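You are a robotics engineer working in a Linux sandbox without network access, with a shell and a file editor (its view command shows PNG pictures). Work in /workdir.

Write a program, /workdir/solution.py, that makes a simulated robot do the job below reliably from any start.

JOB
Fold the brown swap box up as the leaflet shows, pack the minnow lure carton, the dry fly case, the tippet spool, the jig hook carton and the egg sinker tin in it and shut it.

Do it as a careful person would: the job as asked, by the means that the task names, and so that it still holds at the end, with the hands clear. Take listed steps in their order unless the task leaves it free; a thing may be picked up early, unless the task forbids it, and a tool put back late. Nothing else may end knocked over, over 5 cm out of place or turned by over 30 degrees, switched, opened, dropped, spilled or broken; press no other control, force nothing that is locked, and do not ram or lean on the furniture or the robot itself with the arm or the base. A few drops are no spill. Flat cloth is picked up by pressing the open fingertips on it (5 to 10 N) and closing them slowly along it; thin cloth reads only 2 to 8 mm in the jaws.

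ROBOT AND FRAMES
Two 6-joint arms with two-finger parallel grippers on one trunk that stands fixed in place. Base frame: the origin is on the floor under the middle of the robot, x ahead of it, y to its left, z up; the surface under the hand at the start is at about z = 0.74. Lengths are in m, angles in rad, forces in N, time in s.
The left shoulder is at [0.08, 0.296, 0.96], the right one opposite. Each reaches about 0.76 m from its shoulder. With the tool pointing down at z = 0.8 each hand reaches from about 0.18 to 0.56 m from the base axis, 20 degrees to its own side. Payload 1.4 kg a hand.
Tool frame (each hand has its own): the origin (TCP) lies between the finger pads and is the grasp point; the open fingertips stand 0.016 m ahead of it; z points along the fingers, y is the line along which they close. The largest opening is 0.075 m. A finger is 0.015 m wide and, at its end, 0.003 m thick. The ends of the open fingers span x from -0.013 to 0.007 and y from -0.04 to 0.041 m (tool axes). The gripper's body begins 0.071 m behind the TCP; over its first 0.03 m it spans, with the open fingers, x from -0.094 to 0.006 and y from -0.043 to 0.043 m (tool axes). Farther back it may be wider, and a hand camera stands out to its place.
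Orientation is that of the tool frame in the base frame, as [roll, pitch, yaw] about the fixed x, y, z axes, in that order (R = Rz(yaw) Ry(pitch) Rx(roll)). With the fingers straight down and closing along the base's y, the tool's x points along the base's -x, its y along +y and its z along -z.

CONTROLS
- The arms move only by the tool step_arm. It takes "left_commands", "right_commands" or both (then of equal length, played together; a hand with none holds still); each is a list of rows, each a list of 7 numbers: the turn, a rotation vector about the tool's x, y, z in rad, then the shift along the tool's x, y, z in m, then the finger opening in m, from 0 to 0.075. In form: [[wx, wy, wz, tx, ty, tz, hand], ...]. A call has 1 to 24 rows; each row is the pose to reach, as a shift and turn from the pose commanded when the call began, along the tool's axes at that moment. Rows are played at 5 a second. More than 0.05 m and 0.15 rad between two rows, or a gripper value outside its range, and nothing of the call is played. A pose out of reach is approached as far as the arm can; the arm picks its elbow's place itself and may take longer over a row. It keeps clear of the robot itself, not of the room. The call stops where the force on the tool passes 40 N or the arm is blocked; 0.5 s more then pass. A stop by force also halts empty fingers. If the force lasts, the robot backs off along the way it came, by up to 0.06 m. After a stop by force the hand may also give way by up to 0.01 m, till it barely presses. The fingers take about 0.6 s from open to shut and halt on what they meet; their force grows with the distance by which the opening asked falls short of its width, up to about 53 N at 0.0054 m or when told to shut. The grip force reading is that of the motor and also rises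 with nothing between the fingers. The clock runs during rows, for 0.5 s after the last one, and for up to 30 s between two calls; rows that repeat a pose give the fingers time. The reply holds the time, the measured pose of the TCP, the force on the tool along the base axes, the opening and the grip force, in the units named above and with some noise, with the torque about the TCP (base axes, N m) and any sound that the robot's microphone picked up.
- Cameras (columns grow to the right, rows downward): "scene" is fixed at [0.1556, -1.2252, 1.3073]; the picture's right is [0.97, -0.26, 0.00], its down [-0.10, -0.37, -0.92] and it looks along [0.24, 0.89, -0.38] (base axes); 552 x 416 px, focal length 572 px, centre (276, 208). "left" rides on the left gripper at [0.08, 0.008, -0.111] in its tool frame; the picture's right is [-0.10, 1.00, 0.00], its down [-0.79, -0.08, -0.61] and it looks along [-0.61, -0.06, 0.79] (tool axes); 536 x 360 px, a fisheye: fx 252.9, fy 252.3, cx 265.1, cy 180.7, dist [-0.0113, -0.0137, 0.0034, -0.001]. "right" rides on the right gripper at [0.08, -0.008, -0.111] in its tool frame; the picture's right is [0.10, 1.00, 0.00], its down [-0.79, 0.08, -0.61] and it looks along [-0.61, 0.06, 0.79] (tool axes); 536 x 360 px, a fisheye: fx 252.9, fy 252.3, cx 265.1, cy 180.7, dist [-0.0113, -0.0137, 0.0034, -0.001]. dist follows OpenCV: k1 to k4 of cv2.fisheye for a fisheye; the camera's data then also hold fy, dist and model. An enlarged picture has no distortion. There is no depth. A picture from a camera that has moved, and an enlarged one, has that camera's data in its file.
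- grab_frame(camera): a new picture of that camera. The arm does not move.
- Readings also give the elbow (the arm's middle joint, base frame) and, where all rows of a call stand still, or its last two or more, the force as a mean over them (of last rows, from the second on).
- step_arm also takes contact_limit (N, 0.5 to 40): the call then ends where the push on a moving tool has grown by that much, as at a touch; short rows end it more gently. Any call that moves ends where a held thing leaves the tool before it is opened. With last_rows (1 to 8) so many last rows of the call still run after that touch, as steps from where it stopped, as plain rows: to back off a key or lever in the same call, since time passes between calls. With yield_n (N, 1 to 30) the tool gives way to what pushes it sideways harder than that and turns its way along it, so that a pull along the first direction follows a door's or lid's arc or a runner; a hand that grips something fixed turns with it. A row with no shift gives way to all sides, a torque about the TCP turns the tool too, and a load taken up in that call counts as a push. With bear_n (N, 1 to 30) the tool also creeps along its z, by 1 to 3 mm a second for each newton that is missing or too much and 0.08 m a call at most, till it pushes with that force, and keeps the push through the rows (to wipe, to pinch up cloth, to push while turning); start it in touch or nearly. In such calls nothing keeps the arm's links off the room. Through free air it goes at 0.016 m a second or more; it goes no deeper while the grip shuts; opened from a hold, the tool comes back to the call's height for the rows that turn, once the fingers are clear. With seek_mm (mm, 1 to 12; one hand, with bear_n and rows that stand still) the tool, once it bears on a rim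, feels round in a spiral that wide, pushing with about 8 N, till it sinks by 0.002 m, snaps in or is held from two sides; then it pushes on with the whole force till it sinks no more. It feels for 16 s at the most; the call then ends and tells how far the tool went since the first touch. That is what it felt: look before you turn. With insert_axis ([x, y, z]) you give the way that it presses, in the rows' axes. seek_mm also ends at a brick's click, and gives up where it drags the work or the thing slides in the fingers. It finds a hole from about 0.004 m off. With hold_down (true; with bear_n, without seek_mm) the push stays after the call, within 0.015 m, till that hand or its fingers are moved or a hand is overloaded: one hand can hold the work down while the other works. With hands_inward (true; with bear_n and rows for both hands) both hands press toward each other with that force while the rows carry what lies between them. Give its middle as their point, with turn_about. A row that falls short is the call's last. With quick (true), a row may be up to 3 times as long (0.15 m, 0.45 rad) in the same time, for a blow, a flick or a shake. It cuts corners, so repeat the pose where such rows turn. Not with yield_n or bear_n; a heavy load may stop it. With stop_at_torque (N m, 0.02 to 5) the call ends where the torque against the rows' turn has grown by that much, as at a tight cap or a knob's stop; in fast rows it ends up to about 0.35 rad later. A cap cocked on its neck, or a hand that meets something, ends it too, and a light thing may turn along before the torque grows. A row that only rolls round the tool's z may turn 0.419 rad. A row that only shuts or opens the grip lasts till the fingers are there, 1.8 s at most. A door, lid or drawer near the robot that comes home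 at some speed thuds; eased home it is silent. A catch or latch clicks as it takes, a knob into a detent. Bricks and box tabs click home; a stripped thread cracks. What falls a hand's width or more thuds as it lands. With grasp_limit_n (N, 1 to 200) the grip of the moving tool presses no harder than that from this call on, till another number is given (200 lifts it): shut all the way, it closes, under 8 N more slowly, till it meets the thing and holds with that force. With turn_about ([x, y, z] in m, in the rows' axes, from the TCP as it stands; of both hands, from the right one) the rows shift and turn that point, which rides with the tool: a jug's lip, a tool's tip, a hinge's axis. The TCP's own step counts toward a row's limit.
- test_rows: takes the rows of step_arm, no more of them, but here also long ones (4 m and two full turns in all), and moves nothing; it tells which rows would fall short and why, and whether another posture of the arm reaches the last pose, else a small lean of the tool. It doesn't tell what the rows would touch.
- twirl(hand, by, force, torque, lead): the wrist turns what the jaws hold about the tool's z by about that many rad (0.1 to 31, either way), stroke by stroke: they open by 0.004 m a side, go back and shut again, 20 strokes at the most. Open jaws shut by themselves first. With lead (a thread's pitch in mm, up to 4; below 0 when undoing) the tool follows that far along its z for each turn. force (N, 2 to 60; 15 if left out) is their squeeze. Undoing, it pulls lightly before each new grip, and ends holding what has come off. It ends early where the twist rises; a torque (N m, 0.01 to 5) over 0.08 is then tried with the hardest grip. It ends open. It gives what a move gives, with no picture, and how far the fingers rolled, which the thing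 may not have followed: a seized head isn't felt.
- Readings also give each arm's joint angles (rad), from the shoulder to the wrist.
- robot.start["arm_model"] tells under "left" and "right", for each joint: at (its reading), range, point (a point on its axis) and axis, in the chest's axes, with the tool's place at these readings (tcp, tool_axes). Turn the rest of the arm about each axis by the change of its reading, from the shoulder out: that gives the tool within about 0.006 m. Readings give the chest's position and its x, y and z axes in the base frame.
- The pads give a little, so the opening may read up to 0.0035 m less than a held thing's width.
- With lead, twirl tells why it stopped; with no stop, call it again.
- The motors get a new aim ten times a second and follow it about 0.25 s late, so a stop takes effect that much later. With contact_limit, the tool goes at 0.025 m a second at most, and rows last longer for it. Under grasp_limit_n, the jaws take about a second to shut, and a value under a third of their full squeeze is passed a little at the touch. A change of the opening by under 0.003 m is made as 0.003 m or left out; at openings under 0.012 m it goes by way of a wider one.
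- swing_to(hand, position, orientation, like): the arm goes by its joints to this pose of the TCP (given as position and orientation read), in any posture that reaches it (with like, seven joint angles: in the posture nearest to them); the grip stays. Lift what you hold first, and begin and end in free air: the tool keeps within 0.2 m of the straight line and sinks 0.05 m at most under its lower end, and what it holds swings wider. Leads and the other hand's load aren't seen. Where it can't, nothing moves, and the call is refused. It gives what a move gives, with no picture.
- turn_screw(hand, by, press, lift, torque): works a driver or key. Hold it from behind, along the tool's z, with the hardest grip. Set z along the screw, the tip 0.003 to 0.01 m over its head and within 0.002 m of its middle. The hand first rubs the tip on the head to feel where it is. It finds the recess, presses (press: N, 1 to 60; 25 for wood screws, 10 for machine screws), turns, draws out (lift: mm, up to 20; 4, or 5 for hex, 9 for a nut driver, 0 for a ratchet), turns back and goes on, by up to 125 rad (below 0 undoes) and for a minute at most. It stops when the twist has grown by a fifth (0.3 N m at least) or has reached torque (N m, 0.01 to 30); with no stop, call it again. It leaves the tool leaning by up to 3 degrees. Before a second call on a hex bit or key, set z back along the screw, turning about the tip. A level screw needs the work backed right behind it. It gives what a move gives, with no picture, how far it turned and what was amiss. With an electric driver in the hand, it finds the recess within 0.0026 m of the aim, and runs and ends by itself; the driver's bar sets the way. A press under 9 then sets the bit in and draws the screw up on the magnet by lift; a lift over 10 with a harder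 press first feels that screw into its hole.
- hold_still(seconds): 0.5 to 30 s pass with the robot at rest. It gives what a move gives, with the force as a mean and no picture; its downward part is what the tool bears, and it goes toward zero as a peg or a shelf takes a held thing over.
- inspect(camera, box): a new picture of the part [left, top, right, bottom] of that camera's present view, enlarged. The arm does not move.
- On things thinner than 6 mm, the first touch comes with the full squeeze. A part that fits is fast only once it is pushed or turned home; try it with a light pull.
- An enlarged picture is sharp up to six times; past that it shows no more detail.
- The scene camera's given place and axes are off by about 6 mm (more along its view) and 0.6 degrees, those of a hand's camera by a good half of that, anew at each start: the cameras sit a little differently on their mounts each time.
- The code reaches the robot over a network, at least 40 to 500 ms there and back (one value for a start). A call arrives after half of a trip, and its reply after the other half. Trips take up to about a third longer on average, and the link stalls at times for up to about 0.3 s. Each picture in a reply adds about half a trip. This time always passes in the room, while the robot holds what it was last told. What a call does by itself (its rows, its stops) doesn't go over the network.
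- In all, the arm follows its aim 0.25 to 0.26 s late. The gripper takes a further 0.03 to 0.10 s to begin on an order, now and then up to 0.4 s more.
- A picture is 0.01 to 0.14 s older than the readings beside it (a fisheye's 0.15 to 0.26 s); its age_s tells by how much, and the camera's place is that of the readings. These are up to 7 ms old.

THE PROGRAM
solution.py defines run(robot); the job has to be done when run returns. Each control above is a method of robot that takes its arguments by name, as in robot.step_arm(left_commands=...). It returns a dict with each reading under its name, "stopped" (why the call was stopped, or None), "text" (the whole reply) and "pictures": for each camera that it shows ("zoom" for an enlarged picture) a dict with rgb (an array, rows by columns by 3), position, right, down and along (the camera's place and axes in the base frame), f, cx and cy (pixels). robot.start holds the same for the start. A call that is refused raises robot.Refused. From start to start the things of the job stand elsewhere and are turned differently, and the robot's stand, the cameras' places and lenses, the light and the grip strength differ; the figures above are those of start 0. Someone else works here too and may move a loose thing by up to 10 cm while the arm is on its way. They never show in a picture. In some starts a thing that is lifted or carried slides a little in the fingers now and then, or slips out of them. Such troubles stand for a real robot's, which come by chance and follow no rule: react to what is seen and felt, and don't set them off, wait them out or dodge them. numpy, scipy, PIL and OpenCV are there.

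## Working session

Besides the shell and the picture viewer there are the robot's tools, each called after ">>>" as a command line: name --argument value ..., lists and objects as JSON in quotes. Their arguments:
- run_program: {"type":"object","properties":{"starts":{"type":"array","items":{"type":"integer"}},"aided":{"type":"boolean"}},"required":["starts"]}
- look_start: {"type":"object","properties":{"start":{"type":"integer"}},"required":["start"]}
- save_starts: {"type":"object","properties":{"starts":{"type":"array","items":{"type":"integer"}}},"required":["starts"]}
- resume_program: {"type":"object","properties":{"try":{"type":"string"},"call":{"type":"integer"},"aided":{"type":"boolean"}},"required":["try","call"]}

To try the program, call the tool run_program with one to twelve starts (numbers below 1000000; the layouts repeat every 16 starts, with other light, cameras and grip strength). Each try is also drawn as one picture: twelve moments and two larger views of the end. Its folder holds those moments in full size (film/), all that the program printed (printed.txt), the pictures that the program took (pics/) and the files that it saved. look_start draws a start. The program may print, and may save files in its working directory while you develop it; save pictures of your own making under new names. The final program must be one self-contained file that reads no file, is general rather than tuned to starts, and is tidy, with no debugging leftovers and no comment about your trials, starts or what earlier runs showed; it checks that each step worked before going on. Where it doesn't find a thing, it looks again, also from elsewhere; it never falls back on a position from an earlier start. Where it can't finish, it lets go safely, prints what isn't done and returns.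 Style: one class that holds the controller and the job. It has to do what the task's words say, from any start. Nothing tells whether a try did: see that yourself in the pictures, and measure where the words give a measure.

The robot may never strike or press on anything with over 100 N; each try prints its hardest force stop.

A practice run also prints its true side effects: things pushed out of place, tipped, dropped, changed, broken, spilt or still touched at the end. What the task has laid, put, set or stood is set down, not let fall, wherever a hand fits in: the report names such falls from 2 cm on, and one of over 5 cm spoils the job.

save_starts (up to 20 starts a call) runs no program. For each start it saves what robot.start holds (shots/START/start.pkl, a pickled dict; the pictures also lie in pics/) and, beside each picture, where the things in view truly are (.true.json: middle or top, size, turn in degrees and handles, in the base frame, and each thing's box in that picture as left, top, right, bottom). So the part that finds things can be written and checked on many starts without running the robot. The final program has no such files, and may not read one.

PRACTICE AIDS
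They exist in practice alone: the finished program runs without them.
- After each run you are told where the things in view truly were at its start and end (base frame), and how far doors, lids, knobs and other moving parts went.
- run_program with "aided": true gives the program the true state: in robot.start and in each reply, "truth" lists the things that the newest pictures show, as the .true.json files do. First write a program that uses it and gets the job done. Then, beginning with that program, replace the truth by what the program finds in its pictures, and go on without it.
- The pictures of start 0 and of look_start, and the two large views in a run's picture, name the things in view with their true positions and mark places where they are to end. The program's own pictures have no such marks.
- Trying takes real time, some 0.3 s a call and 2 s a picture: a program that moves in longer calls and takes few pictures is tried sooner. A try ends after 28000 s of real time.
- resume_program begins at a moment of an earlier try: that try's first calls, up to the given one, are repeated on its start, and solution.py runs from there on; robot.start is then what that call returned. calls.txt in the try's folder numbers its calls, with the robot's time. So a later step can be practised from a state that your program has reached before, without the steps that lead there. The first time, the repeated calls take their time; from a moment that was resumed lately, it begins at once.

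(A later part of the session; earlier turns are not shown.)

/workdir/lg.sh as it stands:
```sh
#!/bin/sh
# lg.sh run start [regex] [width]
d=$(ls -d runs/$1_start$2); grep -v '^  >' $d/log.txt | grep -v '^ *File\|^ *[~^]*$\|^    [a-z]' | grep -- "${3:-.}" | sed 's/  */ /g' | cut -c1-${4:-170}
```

```bash
cd /workdir && cat src/c_fold.py
```

```text
    # ------------------------------------------------------------------ holding and shifting

    def crease(self, name, along=0.0, **angles):
        """A point on a crease, its axis, and where its panel points when flat and when folded square;
        the other creases stand as they are, or at the angles given."""
        panel = PANELS[name]
        R, t = panel_frames([math.radians(angles.get(key, self.angle(key))) for key in NAMES])[panel.parent]
        point, R = self.world(R @ (panel.pivot + along * np.abs(panel.axis)) + t, R)
        axis, up = R @ panel.axis, R[:, 2]
        crease = SimpleNamespace(point=point, axis=axis, out=np.cross(up, axis), up=up)
        crease.radial = lambda angle: cos(angle) * crease.out + sin(angle) * up
        crease.onward = lambda angle: cos(angle) * up - sin(angle) * crease.out
        return crease

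    def facing(self, R):
        """Tool axes of the box frame in the base frame."""
        return self.box_frame()[1] @ R

    def press(self, hand, spot, turns, force, gap=0.0):
        """Come down on a spot of the box and bear on it."""
        def paths():
            for R in turns:
                yield [pose(self.world(spot) + rise * UP, self.facing(R), gap, -push * UP)
                       for rise, push in ((0.075, 0), (0.012, 0), (0, 1), (0, 1), (0, force))]

        poses = self.approach(hand, paths)
        self.move(hand, *poses[:2])
        self.move(hand, *poses[2:4], step=0.004)
        self.move(hand, poses[4])

    def hold(self, hand):
        """Pin the base to the table with the shut fingertips, from the hand's own side, unless they pin it."""
        way, y, force = (-1, 0.05, 28) if hand == "left" else (1, -0.045, 20)
        if not self.arms[hand].wrench.any():
            self.withdraw(*HANDS)
            self.press(hand, (0, y, 0.001), [lean(way * heading, tilt, way * roll) for heading, tilt, roll in (
                (80, 35, 80), (70, 35, 45), (65, 36, 20), (60, 40, 0), (65, 46, 20))], force)

    def lift_off(self, hand, gap=None):
        """Stop pushing, open the fingers if asked to, and rise."""
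        self.move(hand, pose())
        if gap:
            self.move(hand, pose(gap=gap), pose())
        self.move(hand, pose(self.tool(hand)[0] + 0.06 * UP))

    def withdraw(self, *hands):
        """Take hands off the box and out of the way."""
        for hand in hands:
            arm = self.arms[hand]
            grips = arm.grip == 0 and arm.gap > 0.001
            if grips or arm.wrench.any():
                self.lift_off(hand, 0.03 if grips else None)
        for hand in hands:
            if np.linalg.norm(self.tool(hand)[0] - PARK[hand]) > 0.03:
                self.swing(hand, pose(PARK[hand], DOWN, 0))

    def carried(self, hand, origin, turn, force=(0, 0, 0)):
        """The pose of a hand that the box follows, for the box to stand at another place."""
        (p, R), (here, facing) = self.aimed(hand), self.box_frame()
        return pose(origin + turn @ facing.T @ (p - here), turn @ facing.T @ R, force=force)

    def placed(self, x, y, yaw):
        self.x[[0, 1, 5]] = x, y, math.radians(yaw)
        self.loosen(0.006, 2)

    def drag(self, low, high):
        """Slide the blank, with two fingertips on its base, to within some distances from the robot, unless it is there."""
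        goal = vec((low + high) / 2, self.home[1] - 0.003, self.x[2])
        for _ in range(5):
            if low < self.x[0] < high and abs(self.x[1] - goal[1]) < 0.015:
                return
            self.withdraw("left")
            if self.arms["right"].wrench.any():
                self.lift_off("right")
            self.press("right", (0, -0.02, 0.002), [lean(0, tilt) for tilt in (5, 20, 35)], 12, 0.07)
            here, turn = self.box_frame()
            push, count = 5 * unit(goal - here) - 12 * UP, 2 + int(np.linalg.norm(goal - here) / 0.02)
            self.follow("right", [self.carried("right", place, turn, push) for place in [*np.linspace(here, goal, count)[1:], goal]], 16, UP)
            self.placed(*(here + self.tool("right")[0] - self.world((0, -0.02, 0)))[:2], math.degrees(self.x[5]))
            self.move("right", pose(self.tool("right")[0]))
            self.lift_off("right")
            self.look("right")
        raise Failed("the blank does not slide")

    def grip(self, hand, spot, turns, least):
        """Take an upright wall between the fingers and pin the box down with it."""
        def paths():
            for R in turns:
                yield [pose(self.world(spot) + rise * UP, self.facing(R), 0.034, -push * UP)
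                       for rise, push in ((0.075, 0), (0.035, 0), (0, 0), (0, 18))]

        for _ in range(3):
            poses = self.approach(hand, paths)
            self.move(hand, *poses[:2])
            self.reach(hand, poses[2], step=0.01, within=0.002)
            self.move(hand, pose(gap=0), pose(), pose())
            if self.arms[hand].gap > least:
                self.move(hand, pose(force=-18 * UP))
                return
            self.lift_off(hand, 0.034)
        raise Failed("the %s hand gets no hold on the box" % hand)

    def arrange(self, hand, yaws, reach=0.05, **work):
        """Slide the tray, by the wall that a hand grips, to where the paths that are to follow have room to spare,
        and pin it down again. The yaws (the first is preferred) and the reach toward the goods limit the choice.
        Tells how much there is to spare."""
        arm, state, (x0, y0) = self.arms[hand], self.x.copy(), self.home[:2]
        here, q = vec(*state[:2], math.degrees(state[5])), arm.q
        usual = vec(0.41, min(y0 + reach, -0.1), yaws[0])
        places = {(np.clip(x, x0 - 0.1, x0 + 0.05), y0 + reach - y, yaw)
                  for x in (0.385, 0.41, 0.435, 0.46) for y in (0, 0.03, 0.06, 0.09) for yaw in yaws}
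        costs = sorted((np.linalg.norm((place - usual) * (0.05, 0.05, 0.0002)), place) for place in places)
        if min(yaws) - 5 < here[2] < max(yaws) + 5 and here[1] < y0 + reach + 0.005 and here[0] > 0.38:
            costs.insert(0, (0, tuple(here)))
        best = (-np.inf, here)
        for cost, (x, y, yaw) in costs:
            if best[0] > 0.015 - cost:
                break
            held = self.carried(hand, vec(x, y, state[2]), rz(yaw))
            spare = self.best_fit(hand, [[held]])[0]
            arm.q, self.x[[0, 1, 5]] = self.solve(hand, held.p, held.R)[0], (x, y, math.radians(yaw))
            for worker, paths in work.items():
                if spare - cost > best[0]:
                    spare = min(spare, self.best_fit(worker, paths(), 0.015)[0])
            arm.q, self.x = q, state.copy()
            if spare - cost > best[0]:
                best = min(spare, 0.0151) - cost, vec(x, y, yaw)
        self.remark("arrange", round(best[0], 3), best[1].round(3))
        if np.abs(best[1] - here).max() > 1e-6:
            way = [self.carried(hand, vec(x, y, state[2]), rz(yaw)) for x, y, yaw in np.linspace(here, best[1], 5)]
            self.move(hand, *way, pose(force=-18 * UP), step=0.008)
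            self.placed(*best[1])
        return best[0]

    # ------------------------------------------------------------------ sides and ears

    def pinch(self, name, harder):
        """Raise a side a stage farther off the table: one finger stands on the base, the other grips the side's edge
        against it, and the hand rolls about the first."""
        inset, length, start = 0.026, 0.043, max(0.0, self.angle(name))
        dip, end, rest, squeeze = (-3.5, 26, 8, 17) if start < 4 else (-3, 44, 19, 14)

        def path(outer, along, weight, slant):
            def straddle(span, roll, force, gap=None, rise=0.0):
                R, push = axes(-crease.onward(roll), outer * crease.radial(roll)), -force * (UP + slant * crease.out)
                return pose(crease.point - inset * crease.out + rise * UP, R, gap or span, push, at=(0, -outer * span / 2, 0))

            crease, span, bite = self.crease(name, along), inset + length * cos(start), length * sin(start)
            wide = min(OPEN, span + 0.008)
            poses = [straddle(wide, 0, 0, rise=0.045), straddle(wide, 0, 0, rise=0.012 + bite), straddle(wide, dip, 0, rise=0.008),
                     straddle(wide, dip, 1), straddle(wide, dip, weight), straddle(span, dip, weight, span - 0.025)]
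            for angle in np.linspace(start, end, 9)[1:]:
                x, z = inset + length * cos(angle), length * sin(angle) - CARD
                span = math.sqrt(x * x + z * z - bite * bite)
                roll = math.degrees(math.atan2(z, x) - math.atan2(bite, span))
                poses.append(straddle(span, roll, weight, span - 0.025))
            return poses + [straddle(wide, 0.3 * roll, weight / 2), straddle(wide, 0, 0, rise=0.002), straddle(wide, 0, 0, rise=0.055)]

        first, raised = 1 if name == "sideF" else -1, False
        poses = self.approach("right", lambda: (path(outer, along, *load) for load in ((27, 0), (24, 0.12), (21, 0.21))
                                                for along in (-0.055, -0.03) for outer in (first, -first)))
        self.reach("right", *poses[1:3], step=0.01)
        self.move("right", poses[3], poses[3], step=0.003)
        if self.move("right", poses[4], step=0.003) and self.move("right", *[poses[5]] * 6, step=0.003, grasp_limit_n=squeeze + harder):
            self.move("right", *poses[6:-3], step=0.003)
            self.probe("right", "pinch")
            raised = self.arms["right"].gap > poses[-4].gap + 0.012
            self.dwell(8 if raised else 0.5)
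            self.move("right", *poses[-3:-1], step=0.004)
        self.move("right", poses[-1], grasp_limit_n=200)
        self.look("right", **{name: (rest, 3 + rest / 8) if raised else (start + 2, 3 + rest / 5)})
        return raised

    def lift_side(self, name):
        """Pinch a side up till a finger gets under it, squeezing harder where it slips."""
        slips = 0
        for _ in range(8):
            if self.angle(name) > 15:
                return
            self.withdraw("left")
            slips += not self.pinch(name, 2.5 * min(slips, 2))
        raise Failed("a side does not come off the table")

    def touch(self, crease, R, angle, force=0.0, bite=0.011):
        """The pose in which the shut fingers bear on a side's outer face at an angle, pushing it on."""
        radial, onward = crease.radial(angle), crease.onward(angle)
        finger = R[:, 2] - crease.axis * (R[:, 2] @ crease.axis)
        share, finger = np.linalg.norm(finger), unit(finger)
        face, shape = np.cross(crease.axis, -finger), fingertip(bite) @ R.T
        if finger @ onward > 0:
            tip = crease.point + (0.043 - bite) * radial - (CARD / 2 + (shape[:4] @ onward).max()) * onward
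            return pose(tip, R, 0, force * onward)
        tip = crease.point + 0.043 * radial - CARD / 2 * onward + bite * share * finger - (shape[4:] @ face).max() * face
        tip[2] = max(tip[2], self.x[2] + 0.004)
        push = unit(onward + 2 * face)
        return pose(tip, R, 0, force * push / max(0.45, push @ onward))

    def side_turns(self, hand, crease):
        """Tool axes that lay the back of a finger against a side, leaning away from the other hand, best first."""
        way = -1 if hand == "left" else 1
        for heading, tilt, roll, sway in ((90, 30, 90, 15), (90, 30, 90, 5), (75, 30, 75, 5), (75, 30, 75, -5), (75, 42, 75, 0),
                                          (60, 30, 60, -5), (72, 45, 0, 0), (64, 52, 0, 0), (55, 52, 0, 0)):
            yield rot(crease.axis * -math.radians(sway)) @ self.facing(lean(way * heading, tilt, way * roll))

    def overfold(self, name):
        """Push a side that stands off the table far past square, and keep it there till the crease has set."""
        def paths():
            crease, start = self.crease(name, -0.055), self.angle(name)
            for R in self.side_turns("right", crease):
                outside, done = self.touch(crease, R, start).p + 0.008 * crease.out, self.touch(crease, R, 70)
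                yield [*[pose(outside + rise * UP, R, 0) for rise in (0.05, 0.01, 0)], self.touch(crease, R, start, 1),
                       *[self.touch(crease, R, angle, np.interp(angle - start, (0, 20), (1.5, 6)), np.interp(angle, (70, 130), (0.014, 0.008)))
                         for angle in np.arange(start + 4, 136, 7)], self.touch(crease, R, 146, 14, 0.008),
                       self.touch(crease, R, 130, 2, 0.008), self.touch(crease, R, 100), done, pose(done.p + 0.05 * UP)]

        poses = self.approach("right", paths)
        self.move("right", *poses[:2])
        self.reach("right", poses[2], step=0.005, within=0.002)
        self.move("right", poses[3], step=0.003)
        if self.follow("right", poses[4:-5], 13, lost=0.025):
            self.move("right", poses[-5], step=0.003)
            self.dwell(20)
            self.probe("right", "overfold")
            self.move("right", *poses[-4:], step=0.008)
            self.look("right", **{name: (84, 8), "fear" + name[-1]: (-12, 5), "bear" + name[-1]: (-12, 5)})
        else:
            self.probe("right", "half")
            self.move("right", pose(self.tool("right")[0]), step=0.005)
            self.lift_off("right")
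            self.look("right", **{name: (self.angle(name) + 10, 14)})

    def square_side(self, hand, name, along):
        """Nudge a side that has sagged outward upright again."""
        def paths():
            crease, start = self.crease(name, along), min(self.angle(name), 85) - 15
            for R in self.side_turns(hand, crease):
                poses = [self.touch(crease, R, angle, force) for angle, force in ((start, 0), (85, 1), (96, 2), (start, 0))]
                above = pose(poses[0].p + 0.05 * UP, R, 0)
                yield [above, *poses, above]

        self.move(hand, *self.approach(hand, paths), step=0.007)
        self.look(hand, **{name: (88, 3)})

    def stand_blank(self, side):
        """Slide the blank to where the hands have room at its far side, clear of the leaflet, or at its near side."""
        x0, y0, _ = self.home
        far = max(x0 - 0.09, min(0.41 + 0.25 * min(0, y0 + 0.19), x0 + 0.025))
        self.drag(*((max(far - 0.03, x0 - 0.11), far) if side == "F" else (0.388, min(0.415, x0 + 0.055))))

    def fold_sides(self):
        self.withdraw("left")
        self.calibrate("right")
        if np.linalg.norm(self.x[:3] - self.home) < 0.03:
            self.home = self.x[:3].copy()
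        if self.home[0] > 0.43:
            self.drag(self.home[0] - 0.025, self.home[0] + 0.015)
            self.lift_side("sideN")
        self.stand_blank("F")
        self.withdraw("right")
        self.calibrate("left")
        for k in "FN":
            for _ in range(4):
                self.stand_blank(k)
                self.lift_side("side" + k)
                self.hold("left")
                self.overfold("side" + k)
                if self.angle("side" + k) > 80:
                    break
            else:
                raise Failed("a side does not stay up")

    def fold_ear(self, hand, name):
        """Swing an ear in with the shut fingers, and past square so that it stays."""
        def path(heading, tilt, roll, sway):
            crease = self.crease(name, -0.005 * np.sign(PANELS[name].pivot[0]))
            inward, start = unit(crease.up * (1, 1, 0)), min(self.angle(name), 60) - 18

            def against(angle, force=0.0, off=0.0, rise=0.0):
                radial, onward = crease.radial(angle), crease.onward(angle)
                R = rot(np.cross(inward, UP) * math.radians(sway) * cos(angle)) @ self.facing(lean(heading, tilt, roll))
                shape = fingertip(0.023 / -R[2, 2]) @ R.T
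                weights = np.exp((shape @ onward - (shape @ onward).max()) / 0.003)
                radius = np.interp(angle, (50, 115), (0.044, 0.031)) - weights @ shape @ radial / weights.sum()
                tip = crease.point + radius * radial + rise * UP - (CARD / 2 + off + (shape @ onward).max()) * onward
                return pose(tip, R, 0, force * onward)

            return [*[against(start, 0, 0.008, rise) for rise in (0.06, 0.02, 0)],
                    *[against(angle, 1.2) for angle in np.linspace(start, 142, 12)],
                    *[against(angle) for angle in (118, 94, 70)], against(70, rise=0.07)]

        way, side = -1 if hand == "left" else 1, "side" + name[-1]
        turns = [(85, 30, 85, 12), (80, 30, 80, 6), (75, 35, 75, 0), (65, 35, 65, 0)]
        turns += [(55, 30, 55, 0)] if side == "sideN" else [(75, 35, 0, 0), (72, 45, 0, 0), (66, 52, 0, 0), (55, 52, 0, 0)]
        for _ in range(4):
            self.stand_blank("F" if name == "fearF" else "N")
            self.hold(OTHER[hand])
            poses = self.approach(hand, lambda: (path(way * heading, tilt, way * roll, sway) for heading, tilt, roll, sway in turns))
            self.move(hand, *poses[:2])
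            self.move(hand, *poses[2:-4], step=0.006)
            self.dwell(15)
            self.probe(hand, "ear")
            self.move(hand, *poses[-4:], step=0.01)
            self.look(hand, **{name: (70, 38), side: (self.angle(side) - 3, 3)})
            if self.angle(name) > 77:
                return
        raise Failed("an ear does not stay in")

    def fold_ears(self):
        for hand, name in (("right", "bearN"), ("right", "bearF"), ("left", "fearN"), ("left", "fearF")):
            self.fold_ear(hand, name)
        self.square_side("left", "sideF", 0.05)
        self.withdraw("left")
        self.lift_off("right")

    # ------------------------------------------------------------------ the front wall

    def on_panel(self, name, point, **angles):
        """Where a point of the flat blank comes to lie, and its panel's normal, if some creases had other angles."""
        R, t = panel_frames([math.radians(angles.get(key, self.angle(key))) for key in NAMES])[name]
        point, R = self.world(R @ point + t, R)
        return point, R[:, 2]

    def grip_side(self):
        self.grip("right", (-0.1015, -0.025, 0.0135), [lean(90, tilt, 90) for tilt in (36, 30, 20, 10)], 0.001)
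        self.expect("sideN", 90, 1)

    def under_front(self, R, angle, radius, force=0.0, ahead=0.0):
        """The pose in which the shut fingers lift the front wall from outside."""
        crease = self.crease("front")
        tip = crease.point + radius * crease.radial(angle) - 0.002 * crease.onward(angle) + ahead * crease.out
        return pose(tip, R, 0, force * crease.onward(angle))

    def raise_front(self):
        """Lift the blank by its near side, get a finger under the front wall and raise it."""
        def paths():
            for pitch in (0, 10, 20, 30):
                R = self.facing(rx(-40) @ ry(-pitch) @ DOWN)
                yield [self.under_front(R, 38, 0.155), self.under_front(R, 19, 0.124), self.under_front(R, 18, 0.07),
                       *[self.under_front(R, angle, np.interp(angle, (18, 60), (0.075, 0.05)), 0.5 + angle / 40) for angle in range(25, 96, 10)],
                       self.under_front(R, 60, 0.06), self.under_front(R, 60, 0.07, ahead=0.05)]

        poses = self.approach("left", paths)
        spot, R = self.aimed("right")
        self.move("left", *poses[:2])
        self.move("right", pose(), pose(spot + 0.04 * UP, rot(self.crease("front").axis * 0.12) @ R), step=0.01)
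        self.move("left", poses[2], step=0.01)
        self.probe("left", "under")
        self.move("right", pose(spot, R), pose(force=-20 * UP), step=0.008)
        self.move("left", *poses[3:-2], step=0.005)
        self.probe("left", "upright")
        self.move("left", *poses[-2:], step=0.012)
        self.look("left", front=(42, 17), top=(3, 3), inner=(2, 3))

    def roll_paths(self):
        """Ways to stand the front wall up and turn its upper part over the ears, between the fingers."""
        def over(bend):
            top = np.interp(bend, (0, 20, 105, 150, 180), (0, 10, 95, 97, 80))
            tip, normal = self.on_panel("inner", vec(0, np.interp(bend, (50, 100), (0.157, 0.16)), 0), front=90, top=top, inner=bend - top)
            tilt, ahead = np.interp(bend, (0, 70, 90, 130, 170), (40, 35, 28, 18, 0)), self.box_frame()[1][:, 1]
            gap = np.interp(bend, (15, 60), (0, 1)) * (np.interp(bend, (60, 80), (0.094, 0.083)) - self.local(tip)[1]) / cos(tilt)
            force = np.interp(bend, (0, 30), (2, 6)) * normal if bend < 65 else \
                -np.interp(bend, (100, 120, 150), (6, 7, 3)) * UP - np.interp(bend, (60, 80, 120, 150), (0, 4, 4, 1)) * ahead
            return pose(tip, self.facing(rx(-tilt) @ ry(-pitch) @ DOWN), gap, force, finger=-1)

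        start = min(self.angle("front"), 80)
        for pitch in (0, 10, 20, 30, 38):
            R = self.facing(rx(-40) @ ry(-pitch) @ DOWN)
            yield [self.under_front(R, start, 0.075, ahead=0.045),
                   *[self.under_front(R, angle, radius, force) for angle, radius, force in (
                       (start, 0.06, 0), (start / 2 + 45, 0.052, 1.5), (95, 0.05, 2.9), (86, 0.05, 0.5), (86, 0.074, 0.5))],
                   *map(over, range(0, 181, 10)), pose(self.world((0, 0.078, 0.03)), self.facing(rx(10) @ ry(-pitch) @ DOWN))]

    def roll_front(self):
        poses = self.approach("left", self.roll_paths)
        self.move("left", *poses[:6], step=0.006)
        self.follow("left", poses[6:13])
        self.follow("left", poses[13:20], limit=14, guided=self.box_frame()[1][:, 1])
        for target in poses[20:-1]:
            self.move("left", target, step=0.005)
            self.trace("left", target.force)
        return poses[-2].R

    def lock_front(self, R):
        """Squeeze the two walls together and work the inner one down till its tabs click."""
        across = self.box_frame()[1][:, 0]
        for tilt in (0, 5, 8, 5, 10, 5):
            spot = self.world((0, 0.078, 0.01))
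            self.move("left", pose(spot, rot(across * math.radians(tilt)) @ R, 0), *[pose(force=-8 * UP)] * 5)
            self.probe("left", "squeeze")
            self.move("left", pose(R=R), pose(spot, gap=0.02), pose())
            if self.clicked:
                break
        self.lift_off("left", 0.03)

    def fold_front(self):
        self.clicked = False
        for _ in range(5):
            if self.arms["right"].gap < 0.001 or not self.arms["right"].wrench.any():
                self.lift_off("right", 0.034)
                self.grip_side()
            if self.angle("front") < 30:
                self.raise_front()
                continue
            self.withdraw("left")
            if self.arrange("right", (0, -10, -20), 0.07, left=self.roll_paths) < 0:
                self.lift_off("right", 0.034)
                self.grip_side()
                self.arrange("right", (0, -10, -20), 0.07, left=self.roll_paths)
            self.lock_front(self.roll_front())
            if self.clicked:
                break
            self.look("left", front=(65, 12), top=(55, 20), inner=(55, 25))
        else:
            raise Failed("the front wall does not lock")
        for name, angle in dict(front=90, top=81, inner=98, fearF=90, fearN=90, sideF=89.5, sideN=89.5).items():
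            self.expect(name, angle, 0.5)
        self.withdraw("right")
        self.press("left", (0, 0.078, 0.045), [lean(-45, tilt, -80) for tilt in (10, 25, 40)], 22)
        self.lift_off("left")
```

```bash
cd /workdir && cat src/d_lid.py; cat dev/harness.py dev/common.py exp/f1.py; cat lq.sh
```

```text
    # ------------------------------------------------------------------ back wall, wings and flap

    def grip_front(self):
        """Have the left hand hold the tray by its double front wall, unless it does."""
        arm, spot = self.arms["left"], vec(-0.05, 0.078, 0.016)
        self.withdraw("right")
        if arm.grip > 0 or arm.gap < 0.005 or np.linalg.norm(self.local(self.tool("left")[0]) - spot) > 0.025:
            if arm.wrench.any() or arm.grip == 0 < arm.gap - 0.001:
                self.lift_off("left", 0.03)
            self.grip("left", spot, [lean(0, tilt) for tilt in (25, 32, 40, 15)], 0.005)

    def back_paths(self):
        """Ways to get a finger under the lid's end and swing the back wall up with it."""
        def under(angle, force=1.5, radius=0.19):
            tip = crease.point + radius * crease.radial(angle) - 0.004 * crease.onward(angle)
            return pose(tip, R, 0, force * crease.onward(angle))

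        crease = self.crease("back")
        low = crease.point + 0.25 * crease.out + 0.014 * UP
        for heading in (80, 70, 60, 50, 40):
            R = self.facing(rz(heading - 90) @ rx(60) @ DOWN)
            yield [pose(low + 0.08 * UP, R, 0), pose(low), pose(low - 0.05 * crease.out), under(15, radius=0.2), under(25, radius=0.2),
                   *map(under, range(35, 96, 10)), *[under(angle, 0) for angle in (90, 70, 45)], under(35, 0, 0.25)]

    def raise_back(self):
        """Lift the tray so that the lid comes off the table, and swing the back wall up."""
        poses = self.approach("right", self.back_paths)
        spot, R = self.aimed("left")
        self.reach("right", poses[1], within=0.003)
        self.move("left", pose(), pose(spot + 0.035 * UP, rot(self.crease("back").axis * 0.05) @ R), step=0.01)
        self.move("right", *poses[2:5], step=0.012)
        self.probe("right", "arc")
        self.move("left", pose(spot, R), pose(force=-18 * UP), step=0.008)
        self.move("right", *poses[5:-4], step=0.012)
        self.dwell(15)
        self.probe("right", "up")
        self.move("right", *poses[-4:], step=0.02)
        self.look("right", back=(33, 16), lid=(18, 14), flap=(-3, 3))

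    def fold_back(self):
        for _ in range(3):
            if self.angle("back") + self.angle("lid") < 30:
                self.grip_front()
                self.arrange("left", (0, -8, -15), right=self.back_paths)
                self.raise_back()
        if self.angle("back") + self.angle("lid") < 30:
            raise Failed("the back wall does not come up")
        self.stand_for_lid()
        self.stand_lid_up()
        self.dwell(15)
        self.probe("right", "stood")
        steps = np.linspace(1, -0.1, 10)
        self.together({"right": [self.raising(t, max(0, 6 * t - 3), 0.01 * (1 - t)) for t in steps],
                       "left": [self.backing(max(0, 4 * t - 2), 0.015 * (t < 0.2)) for t in steps]})
        self.move("right", self.raising(-0.1, off=0.05), step=0.012)
        self.lift_off("left")
        self.look("left", "right", back=(50, 7), lid=(22, 7))

    def twist(self, name, yaws, paths, rest):
        """Take a wing or the flap by its faces and turn it in about its crease, so far that it stays."""
        for _ in range(4):
            self.grip_front()
            self.arrange("left", yaws, right=paths)
            self.look(back=(self.angle("back"), 3), lid=(self.angle("lid"), 3))
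            poses = self.approach("right", paths)
            self.reach("right", poses[1], step=0.015, within=0.002)
            self.move("right", *[poses[2]] * 3)
            self.probe("right", "gripped")
            if self.arms["right"].gap > 0.001:
                self.move("right", *poses[3:-4], step=0.008)
                self.dwell(15)
                self.probe("right", "twisted")
                held = self.arms["right"].gap > 0.001
                self.move("right", *poses[-4:], step=0.015)
                if held:
                    self.expect(name, rest, 2)
                    return
            else:
                self.move("right", poses[1], poses[0], step=0.015)
            self.look("right", **{name: (30, 22)})
        raise Failed("a wing or the flap does not fold")

    def wing_path(self, name, slant, lead):
        crease, start = self.crease(name, -0.043), self.angle(name) + lead
        down = unit(self.crease(name, 0.01).point - self.crease(name).point)

        def at(angle, gap, back=0.0):
            radial = crease.radial(angle)
            z = cos(slant) * down - sin(slant) * radial
            return pose(crease.point + 0.021 * radial - back * z, axes(z, np.cross(radial, z)), gap)

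        wide = 0.04 + 0.0006 * lead
        return [at(start, wide, 0.08), at(start, wide), *[at(angle, 0) for angle in (*np.linspace(start, 150, 10), 120, 90)],
                at(90, 0.02), at(90, 0.02, 0.08)]

    def flap_path(self, slant, along):
        start, lid, across = max(self.angle("flap"), 5), self.angle("lid"), self.box_frame()[1][:, 0]
        give = np.clip(self.angle("back") + lid - 44, 0, 34)

        def at(angle, gap, back=0.0, strain=0.0):
            crease = self.crease("flap", along, lid=lid - give * strain)
            z = sin(slant) * across - cos(slant) * crease.radial(angle)
            return pose(crease.point + 0.013 * crease.radial(angle) - back * z, axes(z, np.cross(across, z)), gap, -1.5 * strain * crease.up)

        return [at(start, 0.045, 0.06), at(start, 0.045), *[at(start + (115 - start) * t, 0, 0, min(1, 2 * t)) for t in np.linspace(0, 1, 11)],
                at(92, 0, 0, 0.7), at(69, 0, 0, 0.4), at(69, 0.03, 0, 0.4), at(69, 0.03, 0.06, 0.4)]

    def fold_wings(self):
        for name in ("wingF", "wingN"):
            self.twist(name, (-50, -60, -70, -40), lambda: (self.wing_path(name, slant, lead) for lead in (0, 20) for slant in (20, 10, 0)), 89)
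        self.twist("flap", (0, -10, -20, -30, -40), lambda: (self.flap_path(slant, along) for slant in (30, 40, 48) for along in (-0.02, 0.03)), 63)
        self.stand_for_lid()

    # ------------------------------------------------------------------ shutting

    def astride(self, lid, press, heel, gap=0.07):
        """The pose with one fingertip low on the upright back wall and the other on the lid, and their two pushes."""
        crease = self.crease("lid", 0, back=90)
        low = crease.point - 0.0145 * crease.out - CARD / 2 * crease.up
        surface = crease.point - CARD / 2 * crease.onward(lid)
        along = (low - surface) @ crease.radial(lid)
        high = surface + (along + math.sqrt(along ** 2 + gap ** 2 - (low - surface) @ (low - surface))) * crease.radial(lid)
        y = unit(high - low)
        R = axes(np.cross(y, -crease.axis), y)
        meet = high + crease.onward(lid) * (high - low)[2] / sin(lid)
        return pose(meet, R, gap, press * crease.onward(lid) + heel * crease.up, at=(meet - (low + high) / 2) @ R)

    def on_flap(self, R, lid, flap, push=0.0, drag=0.0, off=0.0):
        """The pose in which the shut fingers bear on the flap's outer face, the back wall being upright."""
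        crease = self.crease("flap", 0, back=90, lid=lid)
        spot = crease.point + 0.02 * crease.radial(flap) - (CARD / 2 + off) * crease.onward(flap)
        return pose(spot, R, 0, -push * self.box_frame()[1][:, 1] - drag * UP, at=(0, -0.003, 0))

    def backing(self, force=0.0, off=0.0, rise=0.0):
        """The pose in which the left fingers back the front wall."""
        return pose(self.world((0, 0.085 + off, 0.03 + rise)), self.facing(rz(15) @ rx(-55) @ DOWN), 0, self.facing(vec(0, -force, 0)))

    def raising(self, t, force=0.0, off=0.0):
        """The pose in which a right finger has pushed the lid part of the way from its rest to an upright back wall."""
        back, lid = self.angle("back"), self.angle("lid")
        crease, angle = self.crease("lid", 0, back=back + (90 - back) * t), lid + (max(40, lid) - lid) * t
        spot = crease.point + 0.057 * crease.radial(angle) - CARD / 2 * crease.onward(angle) + self.facing(vec(0, -off, 0))
        return pose(spot, self.astride(40, 0, 0).R, np.clip(0.02 + 0.1 * t, 0.02, 0.07), force * crease.onward(angle), finger=1)

    def flap_paths(self):
        for tilt, pitch in ((22, 0), (22, 15), (28, 25)):
            R = self.facing(rx(-tilt) @ ry(-pitch) @ DOWN)
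            yield [self.on_flap(R, 72, 65), self.on_flap(R, 72, 112, 12), self.backing(off=0.03, rise=0.06), self.backing(3)]

    def stand_for_lid(self):
        """Slide the tray to where both hands can work on the lid, and let go of it."""
        self.grip_front()
        self.arrange("left", (0, -10, -20, -30, -40), left=self.flap_paths, right=lambda: [[
            self.raising(0, off=0.05), self.raising(0.5, 2), self.astride(40, 3, 0), self.astride(72, 4.5, 10.5), self.astride(83, 6.5, 0)]])
        self.lift_off("left", 0.03)

    def stand_lid_up(self):
        """Push the back wall upright with the right hand, while the left backs the tray."""
        self.swing("right", self.raising(0, off=0.05))
        self.approach("left", lambda: [[self.backing(off=0.03, rise=0.06), self.backing()]])
        self.reach("left", self.backing(off=0.012), self.backing(off=0.001), step=0.01)
        self.move("right", self.raising(0, off=0.05), self.raising(0, off=0.008), step=0.01)
        steps = np.linspace(0, 1, 13)
        self.together({"right": [self.raising(t, 3 * t) for t in steps], "left": [self.backing(2 * t) for t in steps]})
        self.probe("right", "raised")

    def bring_lid_over(self):
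        """Take the lid nearly down with one finger, while the other keeps the back wall upright."""
        steps, lid = np.linspace(0, 1, 13), max(40, self.angle("lid"))
        self.together({"right": [self.astride(lid + (72 - lid) * t, 3 + 1.5 * t, 2 * min(1, 3 * t)) for t in steps],
                       "left": [self.backing(2 + min(1, 3 * t)) for t in steps]})
        self.together({"right": [self.astride(72, 4.5, 0)] * 2, "left": [self.backing()] * 2})
        self.probe("right", "over")
        self.move("left", self.backing(off=0.025), step=0.012)

    def tuck_flap(self):
        """Bend the flap in over the front wall and take it down behind it."""
        flap, steps = self.angle("flap"), np.linspace(0, 1, 7)
        R = self.first_fit("left", self.flap_paths())[0].R
        self.move("left", self.on_flap(R, 72, flap, off=0.025), step=0.012)
        self.reach("left", self.on_flap(R, 72, flap, off=0.003), step=0.008)
        self.together({"right": [self.astride(72, 4.5, 10.5 * t) for t in np.linspace(0, 1, 13)],
                       "left": [self.on_flap(R, 72, flap + (112 - flap) * t, 12.5 * t) for t in np.linspace(0, 1, 13)]})
        self.probe("left", "bent")
        self.together({"right": [self.astride(72 + 9 * t, 4.5, 10.5) for t in steps],
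                       "left": [self.on_flap(R, 72 + 9 * t, 112 - 7 * t, 12.5, 3) for t in steps]})
        self.probe("left", "tucked")
        self.together({"right": [self.astride(81 + 2 * t, 4.5 + 2 * t, 10.5 * (1 - t)) for t in steps],
                       "left": [self.on_flap(R, 81, 105 - 30 * t, 12.5 * max(0, 1 - 1.3 * t)) for t in steps]})
        self.move("right", self.astride(82, 2, 0))
        self.move("left", pose(self.world((0, 0.095, 0.1))), step=0.012)
        self.lift_off("right")
        for name, angle in dict(back=86, lid=82, flap=85).items():
            self.expect(name, angle, 2)
        self.withdraw("right")

    def shut(self):
        for _ in range(3):
            self.look(back=(self.angle("back"), 3), lid=(self.angle("lid"), 3))
            self.stand_lid_up()
            self.bring_lid_over()
            self.tuck_flap()
            self.look("left", back=(86, 2), lid=(80, 8), flap=(85, 9))
            if self.angle("back") + self.angle("lid") > 168:
                self.press("left", (0, 0.068, 0.046), [lean(0, tilt) for tilt in (5, 20, 35)] + [lean(-60, 40)], 7, 0.018)
                self.dwell(20)
                self.probe("left", "home")
                self.lift_off("left")
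                self.look("left", back=(88, 1.5), lid=(91, 3), flap=(87, 1))
                self.withdraw("left")
                if abs(self.angle("back") + self.angle("lid") - 180) < 4:
                    return
            self.withdraw("left")
            self.look(back=(60, 12), lid=(50, 14), flap=(68, 3))
        raise Failed("the lid does not stay shut")


import pickle, base64, zlib, time, traceback
np.set_printoptions(suppress=True, linewidth=200)
RECS = []; T0 = time.time()
LOG = open('log.txt', 'w')
def log(*a):
    print(*a, file=LOG, flush=True)
class Counter:
    def __init__(s, r, n):
        s.r = r; s.n = n; s.start = r.start; s.Refused = r.Refused; s.truth = {}; s.t = 0; s.pics = 0; s.last = r.start
        s.eat(r.start)
    def eat(s, r):
        for t in r.get('truth') or []:
            s.truth[t['name'].replace('brown swap box ', '')] = dict(t, n=s.n)
    def __getattr__(s, k):
        f = getattr(s.r, k)
        def g(**a):
            s.n += 1
            r = f(**a); s.eat(r); s.t = r.get('time_s', s.t)
            if 'left_position' in r: s.last = r
            txt = r['text']
            if r.get('stopped'): log('#', s.n, 'STOP', r['stopped'][:90])
            odd = [l for l in txt.split('\n') if not l.startswith(('time_s', 'left_', 'right_', 'chest', 'left joints', 'right joints', 'truth', 'stops so far', 'stopped in')) and l.strip()]
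            odd = [l for l in odd if 'joints allow' not in l and len(l) > (0 if k not in ('inspect', 'grab_frame') else 90)]
            if odd: log('#', s.n, 'TEXT', [l[:260] for l in odd])
            return r
        return g
class Dev(BoxPacker):
    def __init__(s, robot):
        s.raw = robot
        if CHECK:
            d = pickle.loads(zlib.decompress(base64.b85decode(CHECK)))
            s.robot = Counter(robot, d.pop('n')); s.robot.truth = d.pop('truth'); s.__dict__.update(d)
            for a in s.arms.values(): rest_pose(a)
            s.__dict__.setdefault('home', vec(.4, -.09, TABLE)); s.__dict__.setdefault('clicked', False)
        else:
            BoxPacker.__init__(s, Counter(robot, 0))
    def note(s, reply):
        for h, a in s.arms.items():
            RECS.append((h, a.q_sent.copy(), a.q.copy(), a.force.copy(), vec(*reply[h + '_wrist_torque']), s.robot.n, a.gap, a.wrench.copy()))
    def rec(s, h):
        a = s.arms[h]; RECS.append((h, a.q_sent.copy(), a.q.copy(), a.force.copy(), vec(*s.robot.last[h + '_wrist_torque'])))
        pickle.dump(RECS, open('recs.pkl', 'wb'))
    def mark(s, name):
        s.send({'right': [(s.arms['right'].q_sent, s.arms['right'].grip)]})
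        d = {k: v for k, v in s.__dict__.items() if k not in ('robot', 'raw')}
        d['n'] = s.robot.n; d['truth'] = s.robot.truth
        pickle.dump(d, open('ck_%s.pkl' % name, 'wb')); log('MARK', name, s.robot.n, s.robot.t, 'real %.0f cpu %.0f' % (time.time() - T0, time.process_time()))
    def show(s, h, tag='', finger=0):
        p = s.finger(h, finger); a = s.arms[h]
        log('#', s.robot.n, tag, h, 't', s.robot.t, 'tip', (s.local(p) * 1e3).round(1), 'miss', (s.miss(h) * 1e3).round(1), np.degrees(unrot(s.tool(h)[1] @ s.aimed(h)[1].T)).round(1), 'F', a.force, 'gap', a.gap, 'grip', s.robot.last[h + '_grip_force'])
    def angles(s, tag=''):
        T = s.robot.truth; n = max(t['n'] for t in T.values()) if T else 0
        b = T.get('brown swap box')
        log('   ', tag, ' '.join('%s %.0f' % (TN.get(k, k), t['now']) for k, t in sorted(T.items()) if 'now' in t and t['n'] == n and abs(t['now']) > .6), b and (b['centre'], b['yaw'], b['tilt']))
    def snap(s, tag='', at=(0, 0, .02), half=.2):
        if not hasattr(s, 'scenepic'):
            s.scenepic = {k: v for k, v in s.robot.grab_frame(camera='scene')['pictures']['scene'].items() if k != 'rgb'}
        pic = s.scenepic
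        Q = (s.world(at) - pic['position']) @ np.c_[pic['right'], pic['down'], pic['along']]
        u, v = project(pic, Q); w = half * pic['f'] / Q[2]
        r = s.robot.inspect(camera='scene', box=[int(max(0, u - w)), int(max(0, v - w * .75)), int(min(552, u + w)), int(min(416, v + w * .75))])
        cv2.imwrite('s_%04d_%s.jpg' % (s.robot.n, tag), r['pictures']['zoom']['rgb'][:, :, ::-1])
        s.angles(tag)
    def match(s, views, span):
        tag = '%04d' % s.robot.n; x0 = s.x.copy()
        pickle.dump(dict(views=[{k: v for k, v in view.__dict__.items() if k not in ('rgb', 'edges')} for view in views], x=s.x, P=s.P, truth=s.robot.truth, n=s.robot.n, arms=s.arms, span=span), open('m_%s_%d.pkl' % (tag, span * 1000), 'wb'))
        s.counts = []; r = BoxPacker.match(s, views, span)
        for view in views: cv2.imwrite('o_%s_%s.jpg' % (tag, view.camera), overlay(s, view))
        T = {TN[k]: t['now'] for k, t in s.robot.truth.items() if k in TN and t['n'] >= s.robot.n - 2}
        d = s.x - x0
        log('  look', tag, '%.2f' % r, ' '.join('%d/%d' % tuple(c) for c in s.counts[-len(views):]), 'span %d' % (span * 1000) if span > .02 else '', 'd %.0f %.0f %.0f' % (d[0] * 1e3, d[1] * 1e3, np.degrees(d[5])), 'at %.0f %.0f %.0f' % (s.x[0] * 1e3, s.x[1] * 1e3, np.degrees(s.x[5])),
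            ' '.join('%s %.0f/%s' % (k, s.angle(k), '%.0f' % T[k] if k in T else '?') for k in NAMES[1:] if abs(s.angle(k) - T.get(k, s.angle(k))) > 4 or abs(d[6 + NAMES.index(k)]) > .035))
        return r
    def fit_box(s, view, least=.5, place=None):
        c = BoxPacker.fit_box(s, view, least, place); s.__dict__.setdefault('counts', []).append(c)
        if least > .6: log('  fit', s.robot.n, view.camera, c)
        return c
    def view(s, camera, pic):
        v = BoxPacker.view(s, camera, pic); v.x0 = s.x.copy(); return v
def overlay(b, view, k=1.5):
    im = cv2.resize(view.pic['rgb'][:, :, ::-1], None, fx=k, fy=k, interpolation=cv2.INTER_CUBIC)
    e = b.edge_profiles(view, 2.5)
    for uv, sc, sp in zip(e.uv, e.score, e.spread):
        j = sc.argmax(); ok = sc[j] > 5 and abs(e.d[j]) < sp + .25
        cv2.circle(im, tuple(np.round(((uv + .5) * k - .5) * 4).astype(int)), 5, (0, 255, 0) if ok else (0, 0, 255), -1, cv2.LINE_AA, 2)
    return im
def run(robot):
    b = Dev(robot)
    try:
        main(b)
    except Exception:
        log(traceback.format_exc()); print(traceback.format_exc()[-600:])
    pickle.dump(RECS, open('recs.pkl', 'wb'))

TN = {'front wall': 'front', 'wall top': 'top', 'inner wall': 'inner', 'back wall': 'back', 'lid': 'lid', 'lid flap': 'flap'}
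for _a, _k in (('right', 'N'), ('left', 'F')):
    TN.update({_a + ' side': 'side' + _k, _a + ' front ear': 'fear' + _k, _a + ' back ear': 'bear' + _k, _a + ' lid wing': 'wing' + _k})
def _probe(s, hand, tag):
    s.show(hand, tag)
    if tag in SNAPS: s.snap(tag, s.local(s.tool(hand)[0]), .15)
Dev.probe = _probe
def _trace(s, h, force):
    a = s.arms[h]
    log('  >', s.robot.n, (s.local(s.finger(h, -1)) * 1e3).round(), 'miss', (s.miss(h) * 1e3).round(), 'ff', force.round(1), 'gap', a.gap, s.robot.last[h + '_grip_force'])
Dev.trace = _trace
Dev.remark = lambda s, *a: None if a[0] == 'fit' and a[2] > 0 else log('  remark', *a)
STEPS = ['find', 'fold_sides', 'fold_ears', 'fold_front', 'fold_back', 'fold_wings', 'pack', 'shut']
def steps(b, last='shut', skip=()):
    for k in STEPS[getattr(b, 'done', 0):STEPS.index(last) + 1]:
        log('=====', k)
        if k not in skip: getattr(b, k)()
        b.done = STEPS.index(k) + 1; b.mark(k)
SNAPS = ('half', 'overfold', 'ear', 'under', 'upright', 'squeeze', 'arc', 'up', 'raised', 'stood', 'twisted', 'over', 'bent', 'tucked', 'home')
def main(b):
    steps(b, skip=['pack'])
#!/bin/sh
# lq.sh run start [from-regex]: log without dull lines
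sh lg.sh $1 $2 . 200 | sed -n "/${3:-.}/,\$p" | grep -v "^ fit \|^Traceback" | grep -v "^ look [0-9]* \(0.9[3-9]\|1.00\) [0-9/ ]* d -\?[0-4] -\?[0-4] -\?[01] at [-0-9 ]*$" | sed 's/ t [0-9.]* tip/ /; s/\[ /[/g; s/ \]/]/g'
```

```bash
cd /workdir && sh lq.sh 052 15 "= fold_front" | head -70; ls runs/052_start15/s_*
```

```text
===== fold_front
 look 0297 0.87 374/401 213/270 d -2 1 0 at 396 -92 -1 
 look 0306 0.92 316/329 258/294 d -3 -1 0 at 394 -93 -1 
# 309 under left  [1. 154.5 18.6] miss [1. 5.8 -2.7] [1. 0.1 0.9] F [-3.3 3.1 1.5] gap 0.0 grip 36.0
# 312 upright left  [2.8 83.4 49.5] miss [2.8 4.2 -2.] [0.7 -0.4 0.4] F [-3.6 6.9 1.9] gap 0.0 grip 36.1
 remark arrange 0.015 [0.396 -0.089 -0.728]
 look 0322 0.92 331/352 218/243 d -1 -1 -0 at 395 -90 -1 
# 339 STOP stopped in row 2 (left hand): the held thing left the tool; the commanded pose is now the 
# 340 STOP stopped in row 3 (left hand): the held thing left the tool; the commanded pose is now the 
# 344 squeeze left  [3.6 74. 25.2] miss [3.5 -4.1 15.2] [-1.1 -0.9 0.2] F [1.9 -0.2 16.8] gap 0.0155 grip 51.1
# 347 squeeze left  [4.6 71.4 23.4] miss [4.4 -6.7 13.4] [-2.8 0.6 0.3] F [-1.3 5.5 13.1] gap 0.0166 grip 49.0
# 350 squeeze left  [6.9 73.5 18.3] miss [6.7 -4.6 8.2] [-1.8 -0.7 -0.] F [-4.7 7.6 11.2] gap 0.0101 grip 51.2
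# 353 squeeze left  [4.2 73.8 15.5] miss [4.1 -4.3 5.5] [-1.1 -0.3 0.1] F [-7.8 6.3 9.8] gap 0.009 grip 50.9
# 356 squeeze left  [6.6 73.4 15.6] miss [6.4 -4.7 5.5] [-2.1 -0. -0.6] F [-5.3 8.9 8.8] gap 0.0101 grip 50.6
# 359 squeeze left  [1.7 73.8 7.9] miss [1.6 -4.2 -2.1] [-1. 0.2 -0.1] F [-5.8 6.6 6.5] gap 0.009 grip 51.1
 look 0367 0.84 315/385 175/200 d 5 2 -0 at 399 -87 -1 front 56/53 top 61/55 inner 35/62 fearF 80/84
 look 0374 0.75 392/484 201/310 d -1 -3 -0 at 398 -90 -1 top 60/55 inner 56/62 fearF 80/84 sideN 90/85
 remark arrange 0.015 [0.398 -0.09 -1.41]
 look 0385 0.93 328/365 348/361 d -1 2 -0 at 398 -88 -2 front 54/52 top 47/55 inner 70/62 fearF 80/84
# 407 squeeze left  [4.5 71.8 43.] miss [4.3 -6.4 33.] [-2.1 -1. -0.2] F [-1.9 0.7 20.2] gap 0.0 grip 37.5
# 410 squeeze left  [4.3 69.7 43.7] miss [4. -8.5 33.7] [-2.1 -0.8 -0.1] F [-0.2 1. 19.3] gap 0.0 grip 39.4
# 413 squeeze left  [3.4 68.3 43.3] miss [3.1 -9.8 33.2] [-2.3 -1.3 -0.4] F [-2.6 3. 19.2] gap 0.0 grip 39.0
# 416 squeeze left  [3.7 68.4 43.5] miss [3.3 -9.7 33.5] [-2.4 -1.1 -0.1] F [-3.7 3.2 20.3] gap 0.0 grip 39.2
# 419 squeeze left  [4.4 68.4 44.] miss [4.1 -9.7 34.] [-2.6 -1.3 0.1] F [-4.3 3.6 18.4] gap 0.0 grip 36.2
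# 422 squeeze left  [4.3 67.4 43.6] miss [3.9 -10.7 33.6] [-2.5 -1.1 0.] F [-0.8 0.1 18.8] gap 0.0 grip 39.2
 look 0430 0.95 322/344 215/223 d 1 -3 -0 at 399 -91 -2 front 42/43 top 52/56 inner 66/63
 remark arrange 0.015 [0.399 -0.091 -1.769]
 look 0435 0.89 321/361 300/337 d -1 1 0 at 398 -90 -2 top 50/56 inner 73/63
# 457 STOP stopped in row 4 (left hand): the held thing left the tool; the commanded pose is now the 
# 457 squeeze left  [3.1 83.5 6.4] miss [0. 0. 0.] [0. 0. 0.] F [0.4 0. 1.] gap 0.0 grip 39.7
# 460 squeeze left  [1.6 78.2 2.4] miss [1.6 0.1 -7.6] [0.4 -0.6 0.1] F [-4. 3. 6.8] gap 0.0 grip 39.5
# 463 squeeze left  [1.5 78.3 2.8] miss [1.4 0.3 -7.2] [0.4 -0.6 0.3] F [-6.3 5.7 6.4] gap 0.0 grip 38.8
# 466 squeeze left  [3.6 79.7 2.1] miss [3.6 1.6 -7.9] [0.5 -0.7 0.4] F [3.7 -3. 8.4] gap 0.0 grip 39.1
# 469 squeeze left  [1.8 77.3 2.3] miss [1.7 -0.8 -7.7] [0.3 -0.5 0.2] F [1.5 1.2 5.9] gap 0.0 grip 39.1
# 472 squeeze left  [3.1 79.3 2.4] miss [3.1 1.2 -7.6] [0.5 -0.9 0.3] F [0.4 0.8 7.5] gap 0.0 grip 39.2
 look 0480 0.70 255/363 166/242 d -3 5 1 at 396 -84 -0 front 36/17 top 39/50 inner 76/57 sideF 84/69
 look 0487 0.59 269/423 122/242 d 0 0 0 at 396 -84 -0 front 36/17 top 39/50 inner 76/57 sideF 84/69 sideN 89/83
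 look 0487 0.58 109/383 63/280 span 110 d 0 0 0 at 396 -84 -0 front 36/17 top 39/50 inner 76/57 sideF 84/69 sideN 89/83
 look 0487 0.78 141/343 76/312 span 110 d 3 -2 -0 at 399 -87 -1 front 67/17 top 40/50 inner 74/57 sideF 68/69 sideN 82/83
 remark arrange 0.015 [0.399 -0.087 -0.645]
 look 0498 0.70 318/373 188/346 d -5 -0 0 at 394 -87 -0 front 69/18 top 42/50 inner 63/57
# 519 squeeze left  [0. 80.2 1.4] miss [-0. 2.1 -8.6] [0.7 -0.3 -0.2] F [-3.2 2.3 7.3] gap 0.0 grip 40.1
# 522 squeeze left  [2. 79.6 2.1] miss [2. 1.6 -8.] [0.8 -0.3 0.3] F [-4.2 4.3 5.9] gap 0.0 grip 39.7
# 525 squeeze left  [2.1 77.7 2.3] miss [2. -0.3 -7.7] [0.5 -0.6 0.1] F [0.9 -1.1 6.3] gap 0.0 grip 39.2
# 528 squeeze left  [1.9 80.2 2.4] miss [1.8 2.2 -7.6] [0.6 -0.6 0.3] F [-3.5 2.5 4.7] gap 0.0 grip 39.1
# 531 squeeze left  [0.1 76.9 2.4] miss [0. -1.1 -7.6] [0.3 -0.5 -0.1] F [-3.5 3.6 6.4] gap 0.0 grip 38.7
# 534 squeeze left  [2.4 80.5 2.3] miss [2.4 2.5 -7.7] [0.7 -0.3 0.2] F [-3.2 3.8 6.6] gap 0.0 grip 39.0
 look 0542 0.88 319/357 207/240 d -0 1 -0 at 394 -86 -0 front 49/15 top 27/47 inner 11/53
<run_path>.Failed: the front wall does not lock
runs/052_start15/s_0128_overfold.jpg
runs/052_start15/s_0209_overfold.jpg
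runs/052_start15/s_0223_ear.jpg
runs/052_start15/s_0236_ear.jpg
runs/052_start15/s_0260_ear.jpg
runs/052_start15/s_0273_ear.jpg
runs/052_start15/s_0310_under.jpg
runs/052_start15/s_0313_upright.jpg
runs/052_start15/s_0345_squeeze.jpg
runs/052_start15/s_0348_squeeze.jpg
runs/052_start15/s_0351_squeeze.jpg
runs/052_start15/s_0354_squeeze.jpg
runs/052_start15/s_0357_squeeze.jpg
runs/052_start15/s_0360_squeeze.jpg
runs/052_start15/s_0408_squeeze.jpg
runs/052_start15/s_0411_squeeze.jpg
runs/052_start15/s_0414_squeeze.jpg
runs/052_start15/s_0417_squeeze.jpg
runs/052_start15/s_0420_squeeze.jpg
runs/052_start15/s_0423_squeeze.jpg
runs/052_start15/s_0458_squeeze.jpg
runs/052_start15/s_0461_squeeze.jpg
runs/052_start15/s_0464_squeeze.jpg
runs/052_start15/s_0467_squeeze.jpg
runs/052_start15/s_0470_squeeze.jpg
runs/052_start15/s_0473_squeeze.jpg
runs/052_start15/s_0520_squeeze.jpg
runs/052_start15/s_0523_squeeze.jpg
runs/052_start15/s_0526_squeeze.jpg
runs/052_start15/s_0529_squeeze.jpg
runs/052_start15/s_0532_squeeze.jpg
runs/052_start15/s_0535_squeeze.jpg
```

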